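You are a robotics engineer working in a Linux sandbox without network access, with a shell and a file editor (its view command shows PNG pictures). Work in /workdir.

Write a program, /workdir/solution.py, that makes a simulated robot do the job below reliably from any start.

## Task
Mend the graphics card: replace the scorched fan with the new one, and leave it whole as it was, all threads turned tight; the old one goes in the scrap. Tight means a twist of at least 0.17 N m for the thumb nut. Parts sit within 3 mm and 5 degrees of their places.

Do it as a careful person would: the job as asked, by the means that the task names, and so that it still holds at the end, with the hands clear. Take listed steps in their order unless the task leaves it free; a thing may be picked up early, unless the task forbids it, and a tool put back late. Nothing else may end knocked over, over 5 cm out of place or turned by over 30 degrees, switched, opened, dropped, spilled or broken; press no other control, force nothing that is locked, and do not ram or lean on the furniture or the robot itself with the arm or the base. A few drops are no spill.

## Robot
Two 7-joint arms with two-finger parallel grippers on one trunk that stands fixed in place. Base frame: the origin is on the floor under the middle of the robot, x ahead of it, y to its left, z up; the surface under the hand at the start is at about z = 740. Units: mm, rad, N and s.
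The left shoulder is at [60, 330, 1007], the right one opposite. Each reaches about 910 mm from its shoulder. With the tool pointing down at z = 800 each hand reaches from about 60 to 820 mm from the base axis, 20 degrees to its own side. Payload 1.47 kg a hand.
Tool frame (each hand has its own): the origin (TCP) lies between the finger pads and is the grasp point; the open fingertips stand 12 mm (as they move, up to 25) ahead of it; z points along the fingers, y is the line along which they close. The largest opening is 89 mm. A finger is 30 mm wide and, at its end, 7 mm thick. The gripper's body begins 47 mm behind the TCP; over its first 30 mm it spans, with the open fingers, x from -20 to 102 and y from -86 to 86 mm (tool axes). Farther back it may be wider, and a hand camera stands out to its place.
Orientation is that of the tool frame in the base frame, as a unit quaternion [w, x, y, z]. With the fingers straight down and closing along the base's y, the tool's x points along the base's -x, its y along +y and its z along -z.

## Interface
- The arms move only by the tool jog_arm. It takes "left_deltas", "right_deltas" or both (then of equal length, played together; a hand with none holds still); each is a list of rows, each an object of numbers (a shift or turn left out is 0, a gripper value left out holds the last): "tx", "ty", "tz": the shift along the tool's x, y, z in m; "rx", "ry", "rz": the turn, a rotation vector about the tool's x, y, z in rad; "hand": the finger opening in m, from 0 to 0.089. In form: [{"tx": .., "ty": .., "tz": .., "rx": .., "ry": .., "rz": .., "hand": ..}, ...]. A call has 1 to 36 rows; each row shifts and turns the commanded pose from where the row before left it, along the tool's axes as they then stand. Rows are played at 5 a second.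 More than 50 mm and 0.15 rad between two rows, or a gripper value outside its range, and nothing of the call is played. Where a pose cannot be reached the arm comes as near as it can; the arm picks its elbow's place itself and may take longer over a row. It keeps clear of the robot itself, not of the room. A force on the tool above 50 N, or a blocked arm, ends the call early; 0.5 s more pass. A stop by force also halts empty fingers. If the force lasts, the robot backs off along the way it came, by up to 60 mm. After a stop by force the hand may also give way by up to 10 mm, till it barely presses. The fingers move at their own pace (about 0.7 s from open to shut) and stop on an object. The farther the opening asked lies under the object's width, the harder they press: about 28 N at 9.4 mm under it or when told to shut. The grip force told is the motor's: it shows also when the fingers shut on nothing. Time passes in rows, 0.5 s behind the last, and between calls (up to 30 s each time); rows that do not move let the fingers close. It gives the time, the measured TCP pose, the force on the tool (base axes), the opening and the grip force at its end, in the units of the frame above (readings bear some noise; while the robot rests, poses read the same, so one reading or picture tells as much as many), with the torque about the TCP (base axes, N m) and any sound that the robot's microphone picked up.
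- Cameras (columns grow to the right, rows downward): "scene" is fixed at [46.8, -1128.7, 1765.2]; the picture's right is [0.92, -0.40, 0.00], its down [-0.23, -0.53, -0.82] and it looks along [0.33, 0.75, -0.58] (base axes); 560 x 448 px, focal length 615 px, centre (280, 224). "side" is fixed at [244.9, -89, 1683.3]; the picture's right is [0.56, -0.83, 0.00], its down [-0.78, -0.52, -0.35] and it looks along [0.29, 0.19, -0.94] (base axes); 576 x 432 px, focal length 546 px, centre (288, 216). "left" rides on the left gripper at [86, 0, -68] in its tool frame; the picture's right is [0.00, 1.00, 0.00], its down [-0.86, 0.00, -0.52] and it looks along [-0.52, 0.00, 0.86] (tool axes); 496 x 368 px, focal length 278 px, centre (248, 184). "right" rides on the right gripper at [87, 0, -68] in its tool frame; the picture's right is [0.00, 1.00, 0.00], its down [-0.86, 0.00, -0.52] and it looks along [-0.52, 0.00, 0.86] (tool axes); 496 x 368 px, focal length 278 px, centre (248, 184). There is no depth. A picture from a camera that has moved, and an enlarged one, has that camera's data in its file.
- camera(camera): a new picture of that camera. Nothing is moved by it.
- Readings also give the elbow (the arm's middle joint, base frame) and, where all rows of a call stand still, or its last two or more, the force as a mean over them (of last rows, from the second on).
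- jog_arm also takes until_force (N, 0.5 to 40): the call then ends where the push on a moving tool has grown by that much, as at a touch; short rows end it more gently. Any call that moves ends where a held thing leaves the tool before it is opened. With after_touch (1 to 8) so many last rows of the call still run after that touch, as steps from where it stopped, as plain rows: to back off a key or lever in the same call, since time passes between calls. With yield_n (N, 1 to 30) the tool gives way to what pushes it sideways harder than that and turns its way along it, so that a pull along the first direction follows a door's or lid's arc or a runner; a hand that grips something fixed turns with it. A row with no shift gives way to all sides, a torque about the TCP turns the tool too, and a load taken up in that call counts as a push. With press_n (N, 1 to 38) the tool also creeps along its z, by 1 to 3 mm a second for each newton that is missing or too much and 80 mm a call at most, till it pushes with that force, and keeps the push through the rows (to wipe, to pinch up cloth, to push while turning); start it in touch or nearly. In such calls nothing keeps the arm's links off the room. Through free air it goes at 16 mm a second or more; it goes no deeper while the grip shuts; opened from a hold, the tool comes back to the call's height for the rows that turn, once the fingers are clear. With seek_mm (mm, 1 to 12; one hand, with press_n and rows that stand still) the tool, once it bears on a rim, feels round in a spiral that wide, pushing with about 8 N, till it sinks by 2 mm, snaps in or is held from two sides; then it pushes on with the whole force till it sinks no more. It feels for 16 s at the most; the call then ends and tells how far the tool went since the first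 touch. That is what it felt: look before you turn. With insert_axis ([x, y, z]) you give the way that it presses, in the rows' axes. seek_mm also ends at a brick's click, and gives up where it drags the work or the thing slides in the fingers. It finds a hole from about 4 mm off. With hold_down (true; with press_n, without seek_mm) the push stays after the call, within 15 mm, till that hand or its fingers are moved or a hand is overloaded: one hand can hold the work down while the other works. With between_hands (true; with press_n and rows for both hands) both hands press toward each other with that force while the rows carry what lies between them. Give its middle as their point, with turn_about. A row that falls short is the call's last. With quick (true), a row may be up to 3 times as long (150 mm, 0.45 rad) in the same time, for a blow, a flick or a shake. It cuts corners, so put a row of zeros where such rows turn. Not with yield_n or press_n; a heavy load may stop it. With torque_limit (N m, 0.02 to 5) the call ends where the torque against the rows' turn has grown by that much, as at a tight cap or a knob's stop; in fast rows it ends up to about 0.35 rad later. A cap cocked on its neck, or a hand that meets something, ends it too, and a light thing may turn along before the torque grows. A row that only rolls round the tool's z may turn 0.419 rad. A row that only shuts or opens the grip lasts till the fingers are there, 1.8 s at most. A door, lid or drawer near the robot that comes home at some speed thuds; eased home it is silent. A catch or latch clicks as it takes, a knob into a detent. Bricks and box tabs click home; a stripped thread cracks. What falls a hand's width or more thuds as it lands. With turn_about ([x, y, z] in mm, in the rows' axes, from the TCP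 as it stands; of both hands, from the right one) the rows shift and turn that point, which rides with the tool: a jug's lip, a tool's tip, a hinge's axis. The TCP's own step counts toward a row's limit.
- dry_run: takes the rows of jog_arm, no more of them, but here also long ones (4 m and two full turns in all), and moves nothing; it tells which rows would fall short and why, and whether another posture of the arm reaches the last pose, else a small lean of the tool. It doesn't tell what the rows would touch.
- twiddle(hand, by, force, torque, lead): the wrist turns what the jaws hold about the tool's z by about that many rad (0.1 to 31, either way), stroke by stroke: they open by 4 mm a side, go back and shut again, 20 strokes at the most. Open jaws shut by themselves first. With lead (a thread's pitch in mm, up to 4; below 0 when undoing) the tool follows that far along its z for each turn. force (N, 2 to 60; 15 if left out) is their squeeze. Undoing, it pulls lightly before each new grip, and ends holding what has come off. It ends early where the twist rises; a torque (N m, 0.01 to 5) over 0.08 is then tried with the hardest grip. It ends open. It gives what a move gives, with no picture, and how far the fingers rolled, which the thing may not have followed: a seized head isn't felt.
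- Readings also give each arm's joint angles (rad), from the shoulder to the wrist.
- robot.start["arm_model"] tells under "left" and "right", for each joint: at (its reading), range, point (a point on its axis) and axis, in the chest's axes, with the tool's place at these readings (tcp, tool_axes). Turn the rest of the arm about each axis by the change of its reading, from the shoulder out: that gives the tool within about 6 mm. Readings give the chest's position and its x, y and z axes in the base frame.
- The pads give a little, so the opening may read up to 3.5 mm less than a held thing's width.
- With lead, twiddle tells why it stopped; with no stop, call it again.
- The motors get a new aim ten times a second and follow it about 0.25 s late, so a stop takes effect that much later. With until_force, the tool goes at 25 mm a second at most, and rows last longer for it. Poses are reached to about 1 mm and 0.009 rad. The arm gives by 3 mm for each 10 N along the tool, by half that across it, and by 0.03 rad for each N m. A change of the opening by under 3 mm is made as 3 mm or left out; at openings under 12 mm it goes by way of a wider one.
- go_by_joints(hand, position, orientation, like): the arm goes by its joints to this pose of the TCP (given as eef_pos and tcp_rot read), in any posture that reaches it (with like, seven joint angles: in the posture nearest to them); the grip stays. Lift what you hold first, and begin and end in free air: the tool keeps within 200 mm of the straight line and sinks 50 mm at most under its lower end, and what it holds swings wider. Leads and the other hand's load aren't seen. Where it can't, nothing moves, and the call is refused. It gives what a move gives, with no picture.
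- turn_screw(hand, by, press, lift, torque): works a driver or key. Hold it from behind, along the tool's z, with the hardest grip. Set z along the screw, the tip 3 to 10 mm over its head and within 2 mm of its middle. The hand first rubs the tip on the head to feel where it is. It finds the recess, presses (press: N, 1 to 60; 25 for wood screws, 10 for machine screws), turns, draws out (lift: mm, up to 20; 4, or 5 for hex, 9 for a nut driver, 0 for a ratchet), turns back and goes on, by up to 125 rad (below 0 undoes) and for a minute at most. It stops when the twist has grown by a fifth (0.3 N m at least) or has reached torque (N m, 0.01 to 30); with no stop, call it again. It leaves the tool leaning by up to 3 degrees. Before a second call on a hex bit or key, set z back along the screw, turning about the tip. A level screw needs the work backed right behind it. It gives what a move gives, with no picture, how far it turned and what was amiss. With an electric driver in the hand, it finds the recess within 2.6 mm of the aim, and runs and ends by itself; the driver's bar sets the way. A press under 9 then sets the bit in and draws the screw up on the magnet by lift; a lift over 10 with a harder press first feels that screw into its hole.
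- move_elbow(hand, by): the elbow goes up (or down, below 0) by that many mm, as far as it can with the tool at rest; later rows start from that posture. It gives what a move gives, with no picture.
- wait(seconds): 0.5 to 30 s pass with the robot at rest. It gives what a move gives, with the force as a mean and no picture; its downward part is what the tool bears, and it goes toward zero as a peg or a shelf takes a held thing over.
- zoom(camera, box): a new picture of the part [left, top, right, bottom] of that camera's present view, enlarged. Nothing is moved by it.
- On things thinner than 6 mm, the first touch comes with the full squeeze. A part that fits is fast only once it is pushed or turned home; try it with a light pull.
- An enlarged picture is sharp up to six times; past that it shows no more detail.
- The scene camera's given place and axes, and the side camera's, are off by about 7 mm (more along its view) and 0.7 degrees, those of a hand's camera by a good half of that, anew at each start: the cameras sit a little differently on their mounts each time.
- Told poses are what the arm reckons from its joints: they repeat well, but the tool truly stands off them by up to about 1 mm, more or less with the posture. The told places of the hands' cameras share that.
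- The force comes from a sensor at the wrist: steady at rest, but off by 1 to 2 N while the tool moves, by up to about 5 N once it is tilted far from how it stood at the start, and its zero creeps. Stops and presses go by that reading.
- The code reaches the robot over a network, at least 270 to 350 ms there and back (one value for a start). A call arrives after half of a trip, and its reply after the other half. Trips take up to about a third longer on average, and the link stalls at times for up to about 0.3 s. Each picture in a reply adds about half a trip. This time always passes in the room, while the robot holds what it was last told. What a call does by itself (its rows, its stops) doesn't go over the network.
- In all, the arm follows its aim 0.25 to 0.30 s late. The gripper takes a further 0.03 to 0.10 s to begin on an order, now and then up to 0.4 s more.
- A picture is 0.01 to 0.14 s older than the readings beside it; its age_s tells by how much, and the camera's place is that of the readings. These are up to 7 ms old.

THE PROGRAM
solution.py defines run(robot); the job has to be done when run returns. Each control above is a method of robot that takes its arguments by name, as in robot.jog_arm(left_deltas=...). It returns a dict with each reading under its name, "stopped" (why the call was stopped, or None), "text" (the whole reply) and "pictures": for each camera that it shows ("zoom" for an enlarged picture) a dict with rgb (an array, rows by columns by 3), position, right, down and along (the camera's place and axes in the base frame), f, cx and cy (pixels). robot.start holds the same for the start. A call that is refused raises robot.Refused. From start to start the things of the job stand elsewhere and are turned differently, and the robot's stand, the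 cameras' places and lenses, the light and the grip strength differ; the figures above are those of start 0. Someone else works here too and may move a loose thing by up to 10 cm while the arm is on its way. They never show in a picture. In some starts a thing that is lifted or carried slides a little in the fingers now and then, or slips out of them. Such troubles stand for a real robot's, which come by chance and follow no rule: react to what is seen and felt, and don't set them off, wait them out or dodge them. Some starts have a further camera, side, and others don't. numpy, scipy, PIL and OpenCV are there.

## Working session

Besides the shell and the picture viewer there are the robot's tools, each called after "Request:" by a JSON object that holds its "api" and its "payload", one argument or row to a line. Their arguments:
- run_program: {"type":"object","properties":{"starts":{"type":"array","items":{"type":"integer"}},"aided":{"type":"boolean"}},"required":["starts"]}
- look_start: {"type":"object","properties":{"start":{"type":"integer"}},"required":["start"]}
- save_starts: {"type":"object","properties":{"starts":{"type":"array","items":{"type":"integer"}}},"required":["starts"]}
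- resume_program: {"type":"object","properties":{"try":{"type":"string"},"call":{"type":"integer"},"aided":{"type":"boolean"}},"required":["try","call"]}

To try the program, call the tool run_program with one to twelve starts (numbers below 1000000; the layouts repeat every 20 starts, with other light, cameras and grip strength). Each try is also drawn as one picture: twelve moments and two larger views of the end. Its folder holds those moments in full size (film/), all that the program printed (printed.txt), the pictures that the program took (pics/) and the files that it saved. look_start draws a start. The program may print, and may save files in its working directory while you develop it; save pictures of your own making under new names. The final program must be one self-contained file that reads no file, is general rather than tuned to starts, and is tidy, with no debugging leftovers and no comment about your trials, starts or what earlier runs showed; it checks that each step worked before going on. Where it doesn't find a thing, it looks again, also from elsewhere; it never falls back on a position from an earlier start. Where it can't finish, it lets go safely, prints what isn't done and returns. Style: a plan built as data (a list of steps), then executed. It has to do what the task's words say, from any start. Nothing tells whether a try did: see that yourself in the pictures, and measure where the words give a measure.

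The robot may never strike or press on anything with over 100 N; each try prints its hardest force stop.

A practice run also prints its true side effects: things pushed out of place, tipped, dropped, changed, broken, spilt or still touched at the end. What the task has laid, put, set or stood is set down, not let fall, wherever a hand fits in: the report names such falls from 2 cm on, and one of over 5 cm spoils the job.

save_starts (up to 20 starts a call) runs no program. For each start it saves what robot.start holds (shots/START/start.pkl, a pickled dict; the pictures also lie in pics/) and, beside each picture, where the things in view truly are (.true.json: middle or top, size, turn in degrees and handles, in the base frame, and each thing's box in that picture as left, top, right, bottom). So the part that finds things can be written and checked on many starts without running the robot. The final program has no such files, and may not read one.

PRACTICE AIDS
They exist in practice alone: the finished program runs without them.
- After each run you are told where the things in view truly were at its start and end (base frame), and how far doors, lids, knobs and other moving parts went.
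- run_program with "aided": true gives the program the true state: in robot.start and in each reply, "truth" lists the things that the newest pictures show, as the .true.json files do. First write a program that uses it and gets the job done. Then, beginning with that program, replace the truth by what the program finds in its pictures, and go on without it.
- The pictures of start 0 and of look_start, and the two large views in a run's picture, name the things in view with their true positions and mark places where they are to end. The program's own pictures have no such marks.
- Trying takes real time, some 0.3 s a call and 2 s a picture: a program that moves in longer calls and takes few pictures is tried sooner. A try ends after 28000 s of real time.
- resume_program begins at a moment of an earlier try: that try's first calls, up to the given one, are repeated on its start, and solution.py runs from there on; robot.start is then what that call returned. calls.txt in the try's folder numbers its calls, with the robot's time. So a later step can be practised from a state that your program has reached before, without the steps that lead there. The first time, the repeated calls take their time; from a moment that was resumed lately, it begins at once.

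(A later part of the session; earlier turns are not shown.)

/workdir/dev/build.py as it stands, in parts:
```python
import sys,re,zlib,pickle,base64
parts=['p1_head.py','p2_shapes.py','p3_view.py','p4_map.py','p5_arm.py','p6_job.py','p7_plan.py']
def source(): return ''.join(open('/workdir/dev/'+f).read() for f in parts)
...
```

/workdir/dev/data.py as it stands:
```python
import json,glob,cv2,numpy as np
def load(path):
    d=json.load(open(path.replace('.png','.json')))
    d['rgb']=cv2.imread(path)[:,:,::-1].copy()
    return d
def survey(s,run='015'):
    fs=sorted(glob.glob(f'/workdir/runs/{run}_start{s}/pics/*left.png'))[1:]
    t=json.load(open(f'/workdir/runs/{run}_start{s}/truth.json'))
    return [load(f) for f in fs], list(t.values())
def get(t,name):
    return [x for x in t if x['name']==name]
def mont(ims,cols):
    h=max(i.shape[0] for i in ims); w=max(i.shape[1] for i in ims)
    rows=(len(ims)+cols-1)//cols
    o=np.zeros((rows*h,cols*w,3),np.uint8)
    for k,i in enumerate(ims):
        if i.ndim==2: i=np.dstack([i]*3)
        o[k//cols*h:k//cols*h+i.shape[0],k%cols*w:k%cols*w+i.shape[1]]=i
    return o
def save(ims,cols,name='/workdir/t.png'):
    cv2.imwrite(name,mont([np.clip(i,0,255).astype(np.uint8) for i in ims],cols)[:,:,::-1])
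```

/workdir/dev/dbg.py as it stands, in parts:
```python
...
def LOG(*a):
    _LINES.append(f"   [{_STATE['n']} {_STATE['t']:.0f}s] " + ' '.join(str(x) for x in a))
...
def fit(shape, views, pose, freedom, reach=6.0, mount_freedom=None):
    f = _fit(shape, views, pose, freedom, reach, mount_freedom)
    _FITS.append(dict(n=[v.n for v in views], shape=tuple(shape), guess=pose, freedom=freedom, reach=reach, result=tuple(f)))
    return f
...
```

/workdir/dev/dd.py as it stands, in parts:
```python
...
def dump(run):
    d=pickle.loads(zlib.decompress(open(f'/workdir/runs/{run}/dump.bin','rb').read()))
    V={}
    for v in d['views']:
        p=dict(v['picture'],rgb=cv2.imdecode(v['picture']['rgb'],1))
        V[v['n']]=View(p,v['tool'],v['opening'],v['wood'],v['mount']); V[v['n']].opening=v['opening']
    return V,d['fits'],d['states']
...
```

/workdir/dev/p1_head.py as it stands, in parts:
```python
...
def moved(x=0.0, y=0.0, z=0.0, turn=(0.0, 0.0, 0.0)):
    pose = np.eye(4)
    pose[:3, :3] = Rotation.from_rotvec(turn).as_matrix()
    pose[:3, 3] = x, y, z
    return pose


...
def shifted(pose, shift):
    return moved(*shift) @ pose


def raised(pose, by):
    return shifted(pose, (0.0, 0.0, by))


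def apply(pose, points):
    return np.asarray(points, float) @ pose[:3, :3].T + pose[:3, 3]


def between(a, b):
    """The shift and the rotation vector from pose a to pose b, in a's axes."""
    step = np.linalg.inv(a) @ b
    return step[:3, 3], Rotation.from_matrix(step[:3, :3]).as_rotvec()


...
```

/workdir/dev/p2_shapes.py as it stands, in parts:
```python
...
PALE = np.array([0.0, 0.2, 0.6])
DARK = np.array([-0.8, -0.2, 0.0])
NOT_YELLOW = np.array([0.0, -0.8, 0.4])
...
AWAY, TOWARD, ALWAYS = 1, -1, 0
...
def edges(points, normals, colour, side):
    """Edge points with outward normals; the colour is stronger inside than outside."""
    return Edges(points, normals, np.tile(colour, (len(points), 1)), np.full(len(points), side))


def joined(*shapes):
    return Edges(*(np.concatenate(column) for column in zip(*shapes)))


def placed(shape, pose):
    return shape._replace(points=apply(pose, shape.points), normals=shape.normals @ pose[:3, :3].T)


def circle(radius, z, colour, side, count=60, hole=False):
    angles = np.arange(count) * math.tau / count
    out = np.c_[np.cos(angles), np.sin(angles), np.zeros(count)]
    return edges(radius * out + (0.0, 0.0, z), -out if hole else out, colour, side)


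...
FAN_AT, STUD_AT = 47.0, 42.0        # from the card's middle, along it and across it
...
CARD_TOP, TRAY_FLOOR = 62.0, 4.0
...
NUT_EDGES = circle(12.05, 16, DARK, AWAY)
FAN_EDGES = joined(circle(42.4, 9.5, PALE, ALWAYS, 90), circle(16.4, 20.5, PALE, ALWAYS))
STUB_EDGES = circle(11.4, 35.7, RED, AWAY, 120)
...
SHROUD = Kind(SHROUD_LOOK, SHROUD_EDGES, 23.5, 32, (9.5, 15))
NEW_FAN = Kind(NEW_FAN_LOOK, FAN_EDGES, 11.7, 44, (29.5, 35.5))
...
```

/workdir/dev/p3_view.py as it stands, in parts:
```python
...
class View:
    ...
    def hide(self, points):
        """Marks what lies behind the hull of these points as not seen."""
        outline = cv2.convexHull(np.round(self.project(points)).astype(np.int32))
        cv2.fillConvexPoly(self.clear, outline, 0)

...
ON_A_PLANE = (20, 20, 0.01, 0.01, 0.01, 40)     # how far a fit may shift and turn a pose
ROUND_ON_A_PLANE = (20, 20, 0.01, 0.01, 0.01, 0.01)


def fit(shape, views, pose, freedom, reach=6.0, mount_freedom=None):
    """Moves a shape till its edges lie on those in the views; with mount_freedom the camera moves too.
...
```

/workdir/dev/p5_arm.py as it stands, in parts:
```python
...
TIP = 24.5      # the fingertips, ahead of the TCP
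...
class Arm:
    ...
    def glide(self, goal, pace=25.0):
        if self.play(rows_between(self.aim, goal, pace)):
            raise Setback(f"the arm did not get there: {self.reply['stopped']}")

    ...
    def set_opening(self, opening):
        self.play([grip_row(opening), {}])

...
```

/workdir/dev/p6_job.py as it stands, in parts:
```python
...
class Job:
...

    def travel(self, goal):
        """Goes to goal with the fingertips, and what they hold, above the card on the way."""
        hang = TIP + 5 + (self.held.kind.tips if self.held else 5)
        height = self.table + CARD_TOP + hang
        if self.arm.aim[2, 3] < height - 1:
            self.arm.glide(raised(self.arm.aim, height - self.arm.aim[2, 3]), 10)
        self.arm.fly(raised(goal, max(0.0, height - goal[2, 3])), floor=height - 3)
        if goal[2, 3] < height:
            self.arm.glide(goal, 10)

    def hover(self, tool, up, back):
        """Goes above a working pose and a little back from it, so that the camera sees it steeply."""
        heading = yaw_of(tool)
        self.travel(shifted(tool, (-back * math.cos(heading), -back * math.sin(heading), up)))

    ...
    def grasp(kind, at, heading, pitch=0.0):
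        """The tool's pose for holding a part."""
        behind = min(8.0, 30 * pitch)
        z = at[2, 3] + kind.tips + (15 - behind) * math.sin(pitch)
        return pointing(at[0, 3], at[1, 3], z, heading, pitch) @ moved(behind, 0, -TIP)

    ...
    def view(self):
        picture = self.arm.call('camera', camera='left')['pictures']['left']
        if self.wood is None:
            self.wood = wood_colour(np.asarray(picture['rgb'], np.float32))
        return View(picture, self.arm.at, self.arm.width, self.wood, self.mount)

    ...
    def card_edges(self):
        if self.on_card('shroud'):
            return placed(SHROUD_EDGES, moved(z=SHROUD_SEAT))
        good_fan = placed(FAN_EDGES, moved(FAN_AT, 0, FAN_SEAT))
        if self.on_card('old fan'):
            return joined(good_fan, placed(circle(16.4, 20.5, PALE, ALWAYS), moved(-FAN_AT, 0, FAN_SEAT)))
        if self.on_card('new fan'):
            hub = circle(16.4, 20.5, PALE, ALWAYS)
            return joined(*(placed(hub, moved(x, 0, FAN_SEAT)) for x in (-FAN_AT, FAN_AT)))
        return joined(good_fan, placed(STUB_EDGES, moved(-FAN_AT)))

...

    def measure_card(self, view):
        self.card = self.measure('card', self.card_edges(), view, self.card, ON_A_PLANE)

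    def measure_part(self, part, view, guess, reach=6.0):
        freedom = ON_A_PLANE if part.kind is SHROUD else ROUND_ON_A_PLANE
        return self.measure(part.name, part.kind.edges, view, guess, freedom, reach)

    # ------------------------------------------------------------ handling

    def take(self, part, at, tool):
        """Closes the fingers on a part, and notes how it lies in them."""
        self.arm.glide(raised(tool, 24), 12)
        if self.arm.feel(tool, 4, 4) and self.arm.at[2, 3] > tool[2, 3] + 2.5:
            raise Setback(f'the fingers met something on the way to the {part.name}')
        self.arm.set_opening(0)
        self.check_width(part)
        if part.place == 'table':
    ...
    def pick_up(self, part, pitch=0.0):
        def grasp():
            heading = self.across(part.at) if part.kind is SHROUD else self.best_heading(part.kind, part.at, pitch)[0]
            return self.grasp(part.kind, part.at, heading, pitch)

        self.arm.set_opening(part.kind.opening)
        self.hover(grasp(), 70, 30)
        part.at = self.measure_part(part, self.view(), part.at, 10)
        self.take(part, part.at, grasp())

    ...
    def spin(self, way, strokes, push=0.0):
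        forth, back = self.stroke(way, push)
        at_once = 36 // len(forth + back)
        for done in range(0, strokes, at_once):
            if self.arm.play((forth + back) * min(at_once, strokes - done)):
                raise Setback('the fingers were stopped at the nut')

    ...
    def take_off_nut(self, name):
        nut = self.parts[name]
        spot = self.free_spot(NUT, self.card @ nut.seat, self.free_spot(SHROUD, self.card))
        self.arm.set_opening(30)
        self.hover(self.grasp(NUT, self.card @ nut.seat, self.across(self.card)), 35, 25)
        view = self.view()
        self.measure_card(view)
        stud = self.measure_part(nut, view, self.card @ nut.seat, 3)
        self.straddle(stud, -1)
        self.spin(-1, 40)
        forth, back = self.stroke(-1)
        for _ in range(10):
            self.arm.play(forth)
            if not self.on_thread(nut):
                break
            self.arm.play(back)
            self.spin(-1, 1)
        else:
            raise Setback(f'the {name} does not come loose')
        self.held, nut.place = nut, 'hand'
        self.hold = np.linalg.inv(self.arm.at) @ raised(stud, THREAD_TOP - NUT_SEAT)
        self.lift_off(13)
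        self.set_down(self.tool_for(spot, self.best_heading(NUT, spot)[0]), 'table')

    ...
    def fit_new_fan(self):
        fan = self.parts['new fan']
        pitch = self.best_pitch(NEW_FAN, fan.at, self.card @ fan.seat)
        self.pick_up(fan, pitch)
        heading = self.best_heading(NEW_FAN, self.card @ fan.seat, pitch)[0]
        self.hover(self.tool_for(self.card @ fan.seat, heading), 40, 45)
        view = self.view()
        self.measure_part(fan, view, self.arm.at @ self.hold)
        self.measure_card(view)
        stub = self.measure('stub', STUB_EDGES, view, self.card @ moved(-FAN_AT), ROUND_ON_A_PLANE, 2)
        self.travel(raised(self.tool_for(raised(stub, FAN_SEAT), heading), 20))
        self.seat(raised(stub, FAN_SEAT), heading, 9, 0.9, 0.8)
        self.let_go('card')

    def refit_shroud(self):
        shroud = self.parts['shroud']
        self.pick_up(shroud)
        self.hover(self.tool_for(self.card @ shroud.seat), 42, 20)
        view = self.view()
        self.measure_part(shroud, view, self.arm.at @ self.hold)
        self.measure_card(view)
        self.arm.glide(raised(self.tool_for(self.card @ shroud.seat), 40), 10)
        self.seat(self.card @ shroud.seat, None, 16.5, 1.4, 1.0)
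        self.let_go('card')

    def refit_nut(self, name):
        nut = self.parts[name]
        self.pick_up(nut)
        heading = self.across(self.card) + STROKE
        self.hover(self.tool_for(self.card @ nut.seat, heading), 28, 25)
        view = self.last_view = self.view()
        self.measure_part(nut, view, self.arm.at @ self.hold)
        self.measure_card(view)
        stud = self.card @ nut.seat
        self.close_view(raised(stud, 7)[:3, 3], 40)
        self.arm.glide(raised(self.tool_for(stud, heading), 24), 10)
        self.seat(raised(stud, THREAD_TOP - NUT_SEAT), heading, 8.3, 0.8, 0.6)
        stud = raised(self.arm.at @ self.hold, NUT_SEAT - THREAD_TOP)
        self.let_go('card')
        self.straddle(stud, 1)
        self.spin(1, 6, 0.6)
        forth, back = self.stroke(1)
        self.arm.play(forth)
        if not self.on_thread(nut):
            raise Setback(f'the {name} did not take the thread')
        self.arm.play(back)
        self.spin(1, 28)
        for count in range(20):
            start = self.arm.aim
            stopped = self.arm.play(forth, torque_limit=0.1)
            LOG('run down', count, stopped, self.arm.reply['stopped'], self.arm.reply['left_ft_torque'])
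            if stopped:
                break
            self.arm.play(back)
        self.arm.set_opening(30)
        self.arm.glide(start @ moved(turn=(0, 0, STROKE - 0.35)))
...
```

View /workdir/t.png

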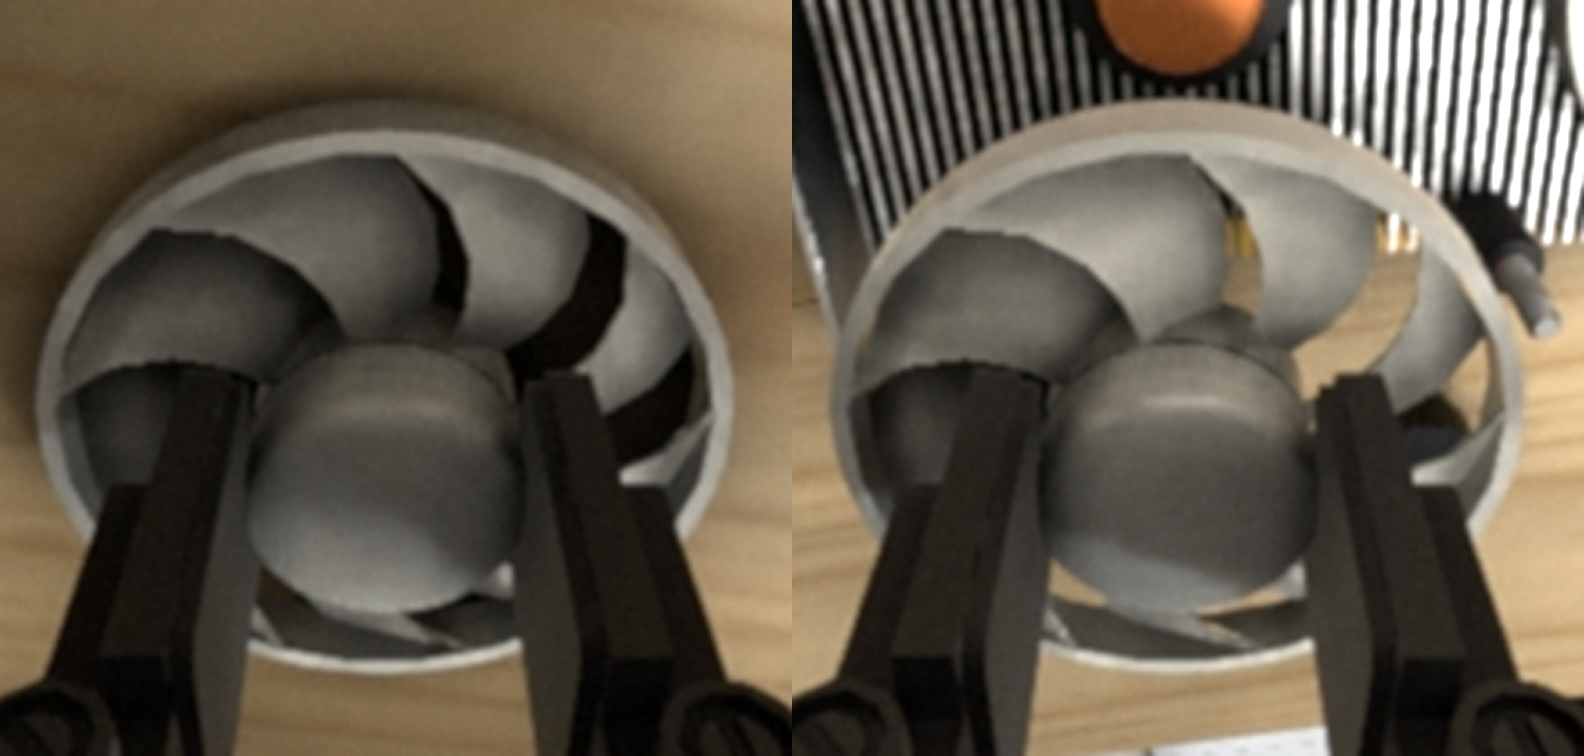

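```bash
cd /workdir/dev; cat > o3.py <<'E'
from dd import *
V,F,S=dump('019_start0')
g164=[f for f in F if f['n']==[164]][0]['guess']
f161=[f for f in F if f['n']==[161]][0]['result'][0]
GREY=np.array([-0.8,0,0.9])
FREE=(20,20,20,40,40,0.01)
for nm,sh in (('inner',circle(39.9,9.5,PALE,ALWAYS,120,hole=True)),
   ('inner+outer',joined(circle(39.9,9.5,PALE,ALWAYS,120,hole=True),circle(42.4,9.5,GREY,ALWAYS,90))),
   ('inner+outer+hub',joined(circle(39.9,9.5,PALE,ALWAYS,120,hole=True),circle(42.4,9.5,GREY,ALWAYS,90),circle(16.4,20.5,GREY,AWAY)))):
  for n,pose in ((161,f161),(164,g164)):
    for fr in (ROUND_ON_A_PLANE,FREE):
      for off in ((0,0,0),(3,0,0),(0,0,-3)):
        f=fit(sh,[V[n]],shifted(pose,off),fr if not(off[2] and fr is not FREE) else (20,20,20,.01,.01,.01),6)
        h=np.linalg.inv(V[n].tool)@f.pose
        print(nm,n,'free' if fr is FREE else 'plane',off,h[:3,3],'tilt',np.degrees(h[:2,2]),round(f.support,2),f.count)
E
python3 o3.py
```

```text
inner 161 plane (0, 0, 0) [ 0.02 -0.21 36.  ] tilt [-0.01  0.11] 0.92 71
inner 161 plane (3, 0, 0) [ 0.02 -0.21 36.  ] tilt [-0.01  0.11] 0.92 71
inner 161 plane (0, 0, -3) [-0.04 -0.2  36.12] tilt [-0.01  0.11] 0.92 71
inner 161 free (0, 0, 0) [ 0.   -0.22 36.05] tilt [-0.09  0.21] 0.92 71
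inner 161 free (3, 0, 0) [ 0.   -0.21 36.05] tilt [-0.08  0.19] 0.92 71
inner 161 free (0, 0, -3) [ 0.   -0.21 36.05] tilt [-0.08  0.2 ] 0.92 71
inner 164 plane (0, 0, 0) [ 0.17 -0.33 36.  ] tilt [-0.01  0.11] 0.92 71
inner 164 plane (3, 0, 0) [ 0.17 -0.33 36.  ] tilt [-0.01  0.11] 0.92 71
inner 164 plane (0, 0, -3) [-0.03 -0.31 36.37] tilt [-0.01  0.11] 0.91 71
inner 164 free (0, 0, 0) [-0.08 -0.31 36.44] tilt [0.07 0.19] 0.91 71
inner 164 free (3, 0, 0) [-0.08 -0.31 36.44] tilt [0.07 0.19] 0.91 71
inner 164 free (0, 0, -3) [-0.08 -0.31 36.44] tilt [0.07 0.19] 0.92 72
inner+outer 161 plane (0, 0, 0) [-0.02 -0.2  36.  ] tilt [-0.01  0.11] 0.94 127
inner+outer 161 plane (3, 0, 0) [-0.02 -0.2  36.  ] tilt [-0.01  0.11] 0.94 127
inner+outer 161 plane (0, 0, -3) [-0.01 -0.2  35.98] tilt [-0.01  0.11] 0.94 127
inner+outer 161 free (0, 0, 0) [ 0.01 -0.21 35.95] tilt [-0.05  0.21] 0.94 127
inner+outer 161 free (3, 0, 0) [ 0.01 -0.21 35.95] tilt [-0.05  0.21] 0.94 127
inner+outer 161 free (0, 0, -3) [ 0.01 -0.21 35.95] tilt [-0.05  0.21] 0.94 127
inner+outer 164 plane (0, 0, 0) [ 0.13 -0.35 36.  ] tilt [-0.01  0.11] 0.8 108
inner+outer 164 plane (3, 0, 0) [ 0.13 -0.35 36.  ] tilt [-0.01  0.11] 0.8 108
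inner+outer 164 plane (0, 0, -3) [-0.07 -0.33 36.35] tilt [-0.01  0.11] 0.82 111
inner+outer 164 free (0, 0, 0) [-0.1  -0.33 36.4 ] tilt [0.06 0.23] 0.82 111
inner+outer 164 free (3, 0, 0) [-0.1  -0.33 36.4 ] tilt [0.06 0.23] 0.81 110
inner+outer 164 free (0, 0, -3) [-0.1  -0.33 36.4 ] tilt [0.06 0.23] 0.81 110
inner+outer+hub 161 plane (0, 0, 0) [-0.04 -0.2  36.  ] tilt [-0.01  0.11] 0.91 138
inner+outer+hub 161 plane (3, 0, 0) [-0.04 -0.2  36.  ] tilt [-0.01  0.11] 0.91 138
inner+outer+hub 161 plane (0, 0, -3) [ 0.   -0.21 35.92] tilt [-0.01  0.11] 0.91 138
inner+outer+hub 161 free (0, 0, 0) [ 0.05 -0.22 35.86] tilt [-0.1   0.21] 0.91 138
inner+outer+hub 161 free (3, 0, 0) [ 0.05 -0.21 35.87] tilt [-0.1  0.2] 0.91 138
inner+outer+hub 161 free (0, 0, -3) [ 0.05 -0.22 35.86] tilt [-0.1   0.21] 0.91 138
inner+outer+hub 164 plane (0, 0, 0) [ 0.12 -0.35 36.  ] tilt [-0.01  0.11] 0.74 112
inner+outer+hub 164 plane (3, 0, 0) [ 0.12 -0.35 36.  ] tilt [-0.01  0.11] 0.74 112
inner+outer+hub 164 plane (0, 0, -3) [-0.07 -0.33 36.32] tilt [-0.01  0.11] 0.76 117
inner+outer+hub 164 free (0, 0, 0) [-0.06 -0.34 36.33] tilt [0.   0.25] 0.76 117
inner+outer+hub 164 free (3, 0, 0) [-0.06 -0.34 36.33] tilt [0.01 0.25] 0.76 117
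inner+outer+hub 164 free (0, 0, -3) [-0.07 -0.34 36.33] tilt [0.01 0.26] 0.76 117
```

```bash
cd /workdir/dev; python3 - <<'E'
import re
def sub(f,a,b,n=1):
    s=open(f).read(); assert s.count(a)>=1,(f,a); open(f,'w').write(s.replace(a,b) if n==0 else s.replace(a,b,n))
sub('p2_shapes.py',"DARK = np","GREY = np.array([-0.8, 0.0, 0.9])\nDARK = np")
sub('p2_shapes.py',"FAN_EDGES = joined(circle(42.4, 9.5, PALE, ALWAYS, 90), circle(16.4, 20.5, PALE, ALWAYS))",
"HUB_EDGES = circle(16.4, 20.5, PALE, ALWAYS)\nFAN_EDGES = joined(circle(42.4, 9.5, GREY, ALWAYS, 90), circle(39.9, 9.5, PALE, ALWAYS, 120, hole=True))\nSEATED_FAN_EDGES = joined(circle(42.4, 9.5, PALE, ALWAYS, 90), HUB_EDGES)")
sub('p3_view.py',"ROUND_ON_A_PLANE = (20, 20, 0.01, 0.01, 0.01, 0.01)\n","ROUND_ON_A_PLANE = (20, 20, 0.01, 0.01, 0.01, 0.01)\nLOOSE = (20, 20, 20, 40, 40, 40)\nROUND_AND_LOOSE = (20, 20, 20, 40, 40, 0.01)\n")
sub('p6_job.py',"good_fan = placed(FAN_EDGES,","good_fan = placed(SEATED_FAN_EDGES,")
sub('p6_job.py',"placed(circle(16.4, 20.5, PALE, ALWAYS), moved(-FAN_AT","placed(HUB_EDGES, moved(-FAN_AT")
sub('p6_job.py',"""            hub = circle(16.4, 20.5, PALE, ALWAYS)
            return joined(*(placed(hub,""","""            return joined(*(placed(HUB_EDGES,""")
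sub('p6_job.py',"""    # ------------------------------------------------------------ handling
""","""    def measure_hold(self, view):
        \"\"\"Finds how the held part lies in the fingers now.\"\"\"
        part = self.held
        at = fit(part.kind.edges, [view], self.arm.at @ self.hold, LOOSE if part.kind is SHROUD else ROUND_AND_LOOSE)
        hold = np.linalg.inv(self.arm.at) @ at.pose
        LOG('in hand', part.name, np.round(hold[:3, 3], 2), np.round(np.degrees(between(self.hold, hold)[1]), 2), round(at.support, 2), at.count)
        if part.kind is NEW_FAN:
            self.hold = hold

    def hide_held(self, view):
        rim = self.held.kind.edges.points * (1.03, 1.03, 0)
        view.hide(apply(self.arm.at @ self.hold, np.vstack([rim, rim + (0, 0, 16)])))
        return view

    # ------------------------------------------------------------ handling
""")
sub('p6_job.py',"        self.measure_part(fan, view, self.arm.at @ self.hold)\n        self.measure_card(view)","        self.measure_hold(view)\n        self.measure_card(self.hide_held(view))")
sub('p6_job.py',"        self.measure_part(shroud, view, self.arm.at @ self.hold)\n","        self.measure_hold(view)\n")
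sub('p6_job.py',"        self.measure_part(nut, view, self.arm.at @ self.hold)\n        self.measure_card(view)","        self.measure_hold(view)\n        self.measure_card(self.hide_held(view))")
sub('p6_job.py',"self.spin(-1, 40)","self.spin(-1, 52)")
sub('p6_job.py',"self.spin(1, 28)","self.spin(1, 32)")
sub('p6_job.py',"for count in range(20):","for count in range(30):")
E
python3 build.py dev 019_start0 153
```

```text
Traceback (most recent call last):
  File "/workdir/dev/build.py", line 11, in <module>
    st=pickle.loads(zlib.decompress(open(f'/workdir/runs/{sys.argv[1]}/dump.bin','rb').read()))['states']
                                    ~~~~^^^^^^^^^^^^^^^^^^^^^^^^^^^^^^^^^^^^^^^^^^^^^^
FileNotFoundError: [Errno 2] No such file or directory: '/workdir/runs/dev/dump.bin'
```

Request:
{"api": "resume_program", "payload": {
  "try": "019_start0",
  "call": 153,
  "aided": true
}}

```text
start 0: the program ran to its end; ended at 472 s after 14 calls; force stops 0; side effects: gpu burnt is still touched; picture: runs/020_start0/film.png
truly, at the start (base frame, mm): graphics card middle [506.0, 137.0, 769.0], turned -100.0 degrees; fan shroud middle [508.0, 136.0, 784.0], turned -100.0 degrees; fan middle [545.0, 372.0, 750.0], turned 153.0 degrees; fan middle [499.0, 89.0, 778.0], turned -100.0 degrees; thumb nut middle [466.0, 143.0, 794.0], turned -100.0 degrees; thumb nut middle [549.0, 128.0, 794.0], turned -100.0 degrees; scorched fan middle [516.0, 182.0, 778.0], turned -100.0 degrees; scrap top [550.0, -98.0, 744.0], turned 108.0 degrees; scrap tray middle [550.0, -98.0, 750.0], turned -72.0 degrees; key switch middle [520.0, -215.0, 748.0], turned -90.0 degrees; key switch middle [570.0, -215.0, 748.0], turned -90.0 degrees; key switch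 middle [470.0, -215.0, 748.0], turned -90.0 degrees; gold knob middle [625.0, -240.0, 748.0], turned -90.0 degrees; key switch middle [520.0, -265.0, 748.0], turned -90.0 degrees; key switch middle [570.0, -265.0, 748.0], turned -90.0 degrees; key switch middle [470.0, -265.0, 748.0], turned -90.0 degrees
truly, at the end (base frame, mm): graphics card middle [503.0, 140.0, 769.0], turned -98.0 degrees; fan shroud middle [633.0, 100.0, 758.0], turned -101.0 degrees; fan middle [545.0, 372.0, 750.0], turned 153.0 degrees; fan middle [498.0, 93.0, 778.0], turned -99.0 degrees; thumb nut middle [399.0, 157.0, 748.0], turned -88.0 degrees; thumb nut middle [567.0, 285.0, 748.0], turned -66.0 degrees; scorched fan middle [618.0, 88.0, 864.0], turned -30.0 degrees; scrap top [549.0, -88.0, 744.0], turned 107.0 degrees; leaflet middle [817.0, 93.0, 873.0], turned -86.0 degrees; scrap tray middle [549.0, -88.0, 750.0], turned -73.0 degrees; keypad circuit board middle [380.0, -315.0, 763.0], turned -90.0 degrees; key switch middle [470.0, -265.0, 748.0], turned -90.0 degrees; switch plate middle [380.0, -485.0, 756.0], turned -90.0 degrees; key switch middle [470.0, -215.0, 748.0], turned -90.0 degrees; key switch middle [570.0, -215.0, 748.0], turned -90.0 degrees; key switch middle [520.0, -265.0, 748.0], turned -90.0 degrees
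Not done: find where the hand camera sits - the card is not where it was
```

```bash
cd /workdir/dev; grep -n "measure_hold\|hide_held\|SEATED_FAN" p*.py | cut -c1-150; python3 build.py 019_start0 153 && tail -18 ../solution.py | cut -c1-100
```

```text
p2_shapes.py:63:SEATED_FAN_EDGES = joined(circle(42.4, 9.5, PALE, ALWAYS, 90), HUB_EDGES)
p6_job.py:160:        good_fan = placed(SEATED_FAN_EDGES, moved(FAN_AT, 0, FAN_SEAT))
p6_job.py:181:    def measure_hold(self, view):
p6_job.py:190:    def hide_held(self, view):
p6_job.py:449:        self.measure_hold(view)
p6_job.py:450:        self.measure_card(self.hide_held(view))
p6_job.py:461:        self.measure_hold(view)
p6_job.py:473:        self.measure_hold(view)
p6_job.py:474:        self.measure_card(self.hide_held(view))
built 1139 lines
        open('dump.bin', 'wb').write(zlib.compress(pickle.dumps(dict(views=_VIEWS, fits=_FITS, state

import zlib, base64
_D = pickle.loads(zlib.decompress(base64.b64decode(b'eJzsnQdYlNfWhWcAE01ib2AFC4JdjInGhq7Pir13xYqxd41
_STATE['n'] = 153
del PLAN[:8]

def _jres(self, robot):
    _jlog(self, robot)
    for k, v in _D.items():
        if k == 'parts':
            for n, p in v.items(): self.parts[n].__dict__.update(p)
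        elif k == 'room':
            self.room = v and Room.__new__(Room)
            if v: self.room.__dict__.update(v)
        elif k == 'aim': self.arm.aim = v
        else: setattr(self, k, v)
Job.__init__ = _jres
```

Request:
{"api": "resume_program", "payload": {
  "try": "019_start0",
  "call": 153,
  "aided": true
}}

```text
start 0: the program ran to its end; ended at 486 s after 22 calls; force stops 0; side effects: gpu fan0 is still touched; picture: runs/021_start0/film.png
truly, at the start (base frame, mm): graphics card middle [506.0, 137.0, 769.0], turned -100.0 degrees; fan shroud middle [508.0, 136.0, 784.0], turned -100.0 degrees; fan middle [545.0, 372.0, 750.0], turned 153.0 degrees; fan middle [499.0, 89.0, 778.0], turned -100.0 degrees; thumb nut middle [466.0, 143.0, 794.0], turned -100.0 degrees; thumb nut middle [549.0, 128.0, 794.0], turned -100.0 degrees; scorched fan middle [516.0, 182.0, 778.0], turned -100.0 degrees; scrap top [550.0, -98.0, 744.0], turned 108.0 degrees; scrap tray middle [550.0, -98.0, 750.0], turned -72.0 degrees; key switch middle [520.0, -215.0, 748.0], turned -90.0 degrees; key switch middle [570.0, -215.0, 748.0], turned -90.0 degrees; key switch middle [470.0, -215.0, 748.0], turned -90.0 degrees; gold knob middle [625.0, -240.0, 748.0], turned -90.0 degrees; key switch middle [520.0, -265.0, 748.0], turned -90.0 degrees; key switch middle [570.0, -265.0, 748.0], turned -90.0 degrees; key switch middle [470.0, -265.0, 748.0], turned -90.0 degrees
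truly, at the end (base frame, mm): graphics card middle [503.0, 140.0, 769.0], turned -98.0 degrees; fan shroud middle [633.0, 100.0, 758.0], turned -101.0 degrees; fan middle [633.0, 101.0, 786.0], turned 133.0 degrees; fan middle [498.0, 93.0, 778.0], turned -99.0 degrees; thumb nut middle [399.0, 157.0, 748.0], turned -88.0 degrees; thumb nut middle [567.0, 285.0, 748.0], turned -66.0 degrees; scorched fan middle [551.0, -98.0, 754.0], turned -123.0 degrees; scrap top [550.0, -98.0, 744.0], turned 108.0 degrees; leaflet middle [817.0, 93.0, 873.0], turned -86.0 degrees; scrap tray middle [550.0, -98.0, 750.0], turned -72.0 degrees; keypad circuit board middle [380.0, -315.0, 763.0], turned -90.0 degrees; key switch middle [470.0, -265.0, 748.0], turned -90.0 degrees; key switch middle [570.0, -215.0, 748.0], turned -90.0 degrees; switch plate middle [380.0, -485.0, 756.0], turned -90.0 degrees; key switch middle [470.0, -215.0, 748.0], turned -90.0 degrees; key switch middle [520.0, -215.0, 748.0], turned -90.0 degrees
Not done: put the shroud back - the fingers met something on the way to the shroud
```

```bash
cd /workdir; cut -c1-250 runs/021_start0/log.txt; cd dev; python3 dd.py 021_start0 2 1.4
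```

```text
   [153 0s] STEP fit the new fan
154 450.4 jog_arm 2 {} p=[549.9, -98.1, 780.4] h=-35.6 w=43.8 f=[-0.3, -0.2, 0.6] house=200  
155 452.5 jog_arm 6 {} p=[549.3, -98.0, 837.0] h=-35.7 w=43.8 f=[-0.3, -0.1, 1.0] house=216  
156 454.6 go_by_joints 0 {} p=[513.0, 367.6, 846.2] h=10.9 w=43.8 f=[-0.8, 0.0, 0.9] house=342  
157 454.6 camera 0 {} p=[513.0, 367.6, 846.2] h=10.9 w=43.8 f=[-0.8, 0.0, 0.9] house=342  
      truth card 503 140 769 y-98 t0; shro 633 100 758 y-101 t0; fan 545 372 750 y153 t0; fan 498 93 778 y-99 t0; nut 399 157 748 y-88 t0; nut 567 285 748 y-66 t0; old 551 -98 754 y-123 t0
   [157 455s] measure new fan [544.4 372.3 740. ] 0.0 d [ 0.4  0.3 -0. ] 0.96 202
158 457.1 jog_arm 5 {} p=[544.5, 372.6, 800.1] h=10.6 w=43.8 f=[-0.1, -0.2, 0.9] house=326  
159 459.2 jog_arm 6 {'until_force': 4} p=[544.5, 372.6, 775.9] h=10.6 w=43.8 f=[-0.4, -0.2, 0.9] house=323  
160 461.2 jog_arm 2 {} p=[544.5, 372.7, 776.3] h=10.6 w=32.9 f=[-0.4, -0.2, 1.1] house=323  
161 461.2 camera 0 {} p=[544.5, 372.7, 776.3] h=10.6 w=32.9 f=[-0.4, -0.2, 1.1] house=323  
      truth card 503 140 769 y-98 t0; shro 633 100 758 y-101 t0; fan 545 373 751 y153 t0; fan 498 93 778 y-99 t0; nut 399 157 748 y-88 t0; nut 567 285 748 y-66 t0; old 551 -98 754 y-123 t0
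   [161 461s] measure new fan [544.24 372.79 740.  ] -0.0 d [-0.16  0.48 -0.  ] 0.96 129
   [161 461s] hold new fan [-0.31 -0.21 36.3 ] 32.9
162 464.1 jog_arm 7 {} p=[544.6, 372.1, 843.1] h=10.6 w=32.9 f=[-0.4, -0.2, 0.3] house=335  
163 466.0 go_by_joints 0 {} p=[467.1, 194.9, 843.6] h=-11.8 w=32.9 f=[-0.6, 0.0, 0.8] house=306  
164 466.0 camera 0 {} p=[467.1, 194.9, 843.6] h=-11.8 w=32.9 f=[-0.6, 0.0, 0.8] house=306  
      truth card 503 140 769 y-98 t0; shro 633 100 758 y-101 t0; fan 468 195 818 y131 t0; fan 498 93 778 y-99 t0; nut 399 157 748 y-88 t0; nut 567 285 748 y-66 t0; old 551 -98 754 y-123 t0; tray 550 -98 750 y-72 t0
   [164 466s] in hand new fan [-0.31 -0.09 36.24] [ 0.01  0.03 -0.  ] 0.83 112
   [164 466s] measure card [503.91 138.88 740.01] -97.99 d [-0.23 -0.06  0.  ] 0.88 128
   [164 466s] measure stub [510.41 185.76 740.01] -97.99 d [-0.03  0.33  0.  ] 0.98 47
165 468.1 go_by_joints 0 {} p=[510.9, 185.8, 843.3] h=-12.2 w=32.9 f=[-0.4, 0.0, 0.4] house=303  
166 469.6 jog_arm 2 {} p=[510.3, 185.9, 824.1] h=-12.2 w=32.9 f=[-0.4, -0.1, 0.5] house=295  
167 470.9 jog_arm 2 {} p=[510.7, 186.4, 815.9] h=-12.2 w=32.9 f=[-0.3, -0.2, 0.8] house=291  
168 475.2 jog_arm 19 {'until_force': 2.5} p=[510.2, 185.9, 804.3] h=-12.2 w=32.9 f=[-0.3, -0.1, 1.5] house=286 stopped in row 17 (left hand): the force on the tool changed by as much as was asked; the  
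   [168 475s] probe new fan (0, 0) True 0.05 [-0.44  0.19] [-0.3, -0.1, 1.5]
169 476.7 jog_arm 2 {} p=[510.2, 185.9, 804.3] h=-12.2 w=43.0 f=[-0.5, -0.3, 1.3] house=286  
   [169 477s] STEP put the shroud back
170 478.2 jog_arm 2 {} p=[510.2, 185.9, 804.3] h=-12.2 w=32.9 f=[-0.5, -0.1, 1.2] house=286  
171 479.9 jog_arm 4 {} p=[510.7, 185.6, 836.9] h=-12.2 w=32.9 f=[-0.1, -0.3, 0.6] house=305  
172 481.6 go_by_joints 0 {} p=[602.6, 106.0, 857.6] h=-11.4 w=32.9 f=[-0.1, 0.0, 0.7] house=286  
173 481.6 camera 0 {} p=[602.6, 106.0, 857.6] h=-11.4 w=32.9 f=[-0.1, 0.0, 0.7] house=286  
      truth card 503 140 769 y-98 t0; shro 633 100 758 y-101 t0; fan 603 106 832 y131 t0; fan 498 93 778 y-99 t0; nut 399 157 748 y-88 t0; nut 567 285 748 y-66 t0; old 551 -98 754 y-123 t0; tray 550 -98 750 y-72 t0
   [173 482s] measure shroud [632.51 100.16 739.91] -101.39 d [0.33 0.25 0.  ] 0.81 96
174 484.2 jog_arm 5 {} p=[632.6, 100.4, 811.5] h=-11.4 w=32.5 f=[-0.4, -0.3, 1.0] house=273  
175 485.6 jog_arm 6 {'until_force': 4} p=[632.6, 100.3, 810.1] h=-11.4 w=32.5 f=[-0.3, 0.0, 1.3] house=272 stopped in row 3 (left hand): the force on the tool changed by as much as was asked; the c 
states {153: 8, 169: 9}
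```

View /workdir/t.png

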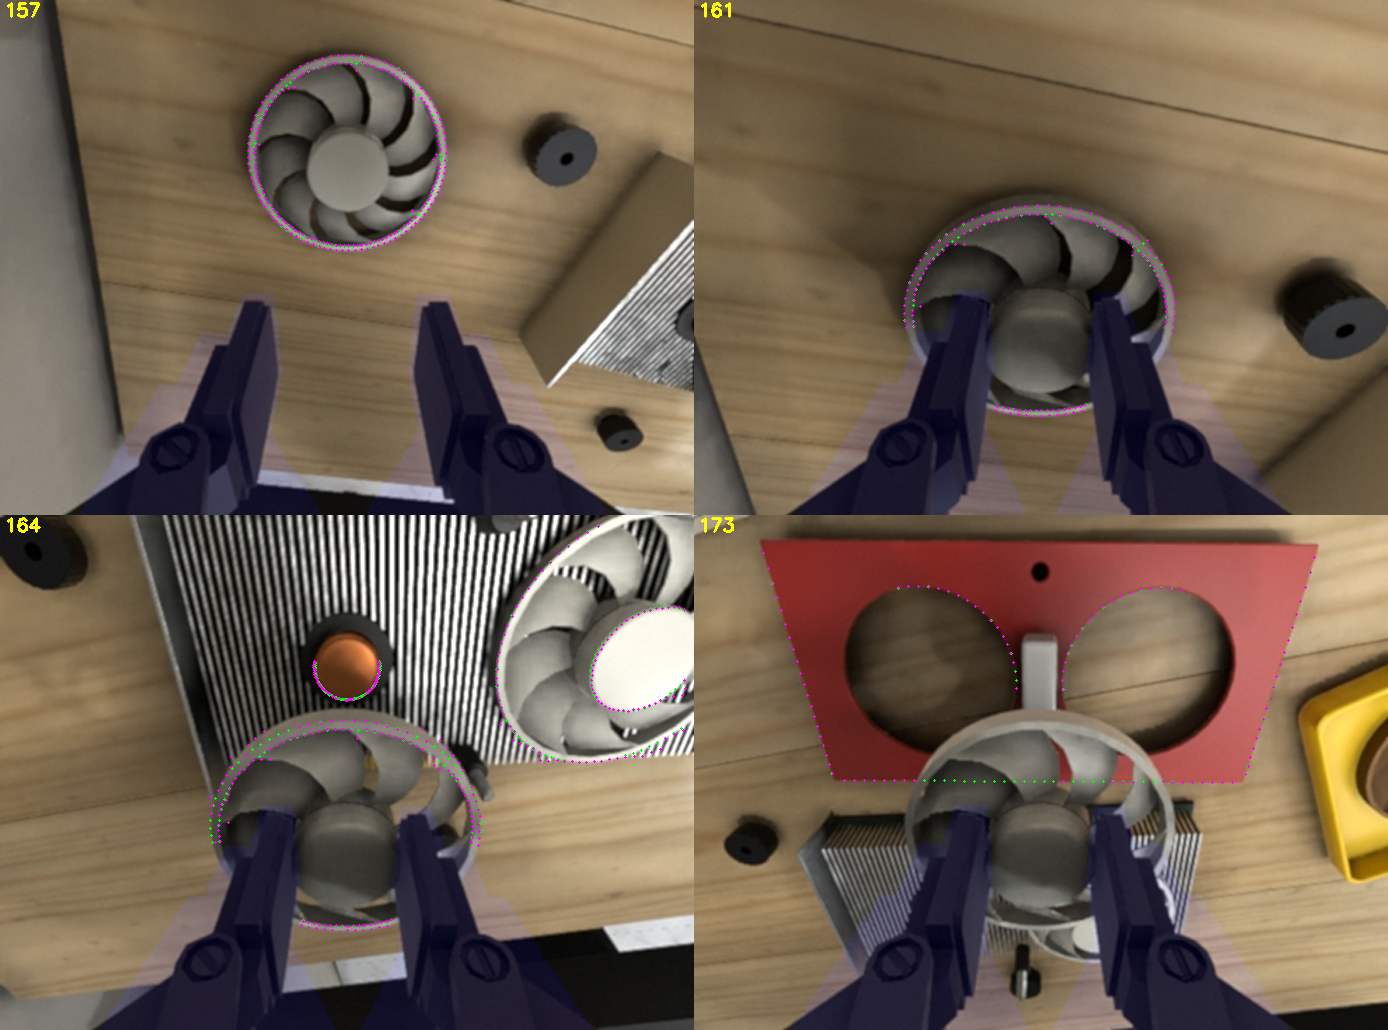

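```bash
cd /workdir/dev; cat > ed.py <<'E'
def sub(f,a,b,n=1):
    s=open(f).read(); assert s.count(a)>=1,(f,a); open(f,'w').write(s.replace(a,b) if n==0 else s.replace(a,b,n))
E
python3 - <<'E'
from ed import sub
sub('p6_job.py','''        """Goes to goal with the fingertips, and what they hold, above the card on the way."""
        hang = TIP + 5 + (self.held.kind.tips if self.held else 5)
        height = self.table + CARD_TOP + hang
        if self.arm.aim[2, 3] < height - 1:
            self.arm.glide(raised(self.arm.aim, height - self.arm.aim[2, 3]), 10)
''','''        """Goes to goal with the fingertips, and what they hold, above the card on the way."""
        height = self.rise()
''')
sub('p6_job.py','''    def travel(self, goal):''','''    def rise(self):
        """Goes straight up till the fingertips, and what they hold, are higher than the card."""
        height = self.table + CARD_TOP + TIP + 5 + (self.held.kind.tips if self.held else 5)
        if self.arm.aim[2, 3] < height - 1:
            self.arm.glide(raised(self.arm.aim, height - self.arm.aim[2, 3]), 10)
        return height

    def travel(self, goal):''')
sub('p6_job.py',"""        self.arm.set_opening(part.kind.opening)
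        self.hover(grasp(), 70, 30)""","""        self.rise()
        self.arm.set_opening(part.kind.opening)
        self.hover(grasp(), 70, 30)""")
E
python3 build.py 019_start0 153
```

```text
built 1144 lines
```

Request:
{"api": "resume_program", "payload": {
  "try": "019_start0",
  "call": 153,
  "aided": true
}}

```text
start 0: the program ran to its end; ended at 494 s after 27 calls; force stops 0; side effects: gpu shroud is still touched; picture: runs/022_start0/film.png
truly, at the start (base frame, mm): graphics card middle [506.0, 137.0, 769.0], turned -100.0 degrees; fan shroud middle [508.0, 136.0, 784.0], turned -100.0 degrees; fan middle [545.0, 372.0, 750.0], turned 153.0 degrees; fan middle [499.0, 89.0, 778.0], turned -100.0 degrees; thumb nut middle [466.0, 143.0, 794.0], turned -100.0 degrees; thumb nut middle [549.0, 128.0, 794.0], turned -100.0 degrees; scorched fan middle [516.0, 182.0, 778.0], turned -100.0 degrees; scrap top [550.0, -98.0, 744.0], turned 108.0 degrees; scrap tray middle [550.0, -98.0, 750.0], turned -72.0 degrees; key switch middle [520.0, -215.0, 748.0], turned -90.0 degrees; key switch middle [570.0, -215.0, 748.0], turned -90.0 degrees; key switch middle [470.0, -215.0, 748.0], turned -90.0 degrees; gold knob middle [625.0, -240.0, 748.0], turned -90.0 degrees; key switch middle [520.0, -265.0, 748.0], turned -90.0 degrees; key switch middle [570.0, -265.0, 748.0], turned -90.0 degrees; key switch middle [470.0, -265.0, 748.0], turned -90.0 degrees
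truly, at the end (base frame, mm): graphics card middle [503.0, 140.0, 769.0], turned -98.0 degrees; fan shroud middle [485.0, 142.0, 826.0], turned -98.0 degrees; fan middle [511.0, 186.0, 778.0], turned 131.0 degrees; fan middle [498.0, 93.0, 778.0], turned -99.0 degrees; thumb nut middle [399.0, 157.0, 748.0], turned -88.0 degrees; thumb nut middle [567.0, 285.0, 748.0], turned -66.0 degrees; scorched fan middle [551.0, -98.0, 754.0], turned -123.0 degrees; scrap top [550.0, -98.0, 744.0], turned 108.0 degrees; scrap tray middle [550.0, -98.0, 750.0], turned -72.0 degrees; keypad circuit board middle [380.0, -315.0, 763.0], turned -90.0 degrees; key switch middle [470.0, -265.0, 748.0], turned -90.0 degrees; leaflet middle [817.0, 93.0, 873.0], turned -86.0 degrees; switch plate middle [380.0, -485.0, 756.0], turned -90.0 degrees; key switch middle [470.0, -215.0, 748.0], turned -90.0 degrees; key switch middle [520.0, -265.0, 748.0], turned -90.0 degrees; macro pad case middle [523.0, -400.0, 750.0], turned -90.0 degrees
Not done: put the shroud back - the card is not where it was
```

```bash
cd /workdir; grep -v "^[0-9]" runs/022_start0/log.txt | cut -c1-200 | tail -12; cd dev; python3 dd.py 022_start0 2 1.5 -2
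```

```text
   [164 466s] measure card [504.   138.87 740.01] -98.07 d [-0.13 -0.07  0.  ] 0.85 123
   [164 466s] measure stub [510.53 185.74 740.01] -98.07 d [-0.06  0.33  0.  ] 0.88 42
   [168 475s] probe new fan (0, 0) True 0.04 [0.13 0.11] [-0.3, -0.2, 1.0]
   [169 477s] STEP put the shroud back
      truth card 503 140 769 y-98 t0; shro 633 100 758 y-101 t0; fan 511 186 778 y131 t0; fan 498 93 778 y-99 t0; nut 399 157 748 y-88 t0; nut 567 285 748 y-66 t0; old 551 -98 754 y-123 t0; tray 550 -
   [173 482s] measure shroud [632.67 100.52 739.91] -101.42 d [0.49 0.61 0.  ] 0.98 116
      truth card 503 140 769 y-98 t0; shro 633 100 758 y-101 t0; fan 511 186 778 y131 t0; fan 498 93 778 y-99 t0; nut 399 157 748 y-88 t0; nut 567 285 748 y-66 t0; old 551 -98 754 y-123 t0; tray 550 -
   [177 488s] measure shroud [632.49 100.18 739.91] -101.37 d [-0.18 -0.34  0.  ] 0.95 74
   [177 488s] hold shroud [ 0.07 -0.08 48.39] 12.9
      truth card 503 140 769 y-98 t0; shro 485 142 827 y-98 t0; fan 511 186 778 y131 t0; fan 498 93 778 y-99 t0; nut 399 157 748 y-88 t0; nut 567 285 748 y-66 t0; old 551 -98 754 y-123 t0; tray 550 -9
   [180 493s] in hand shroud [ 0.18 -0.2  48.31] [-0.06  0.06 -0.01] 0.96 75
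   [180 493s] measure card [503.93 139.32 740.01] -98.15 d [-0.07  0.45  0.  ] 0.27 32
states {153: 8, 169: 9}
```

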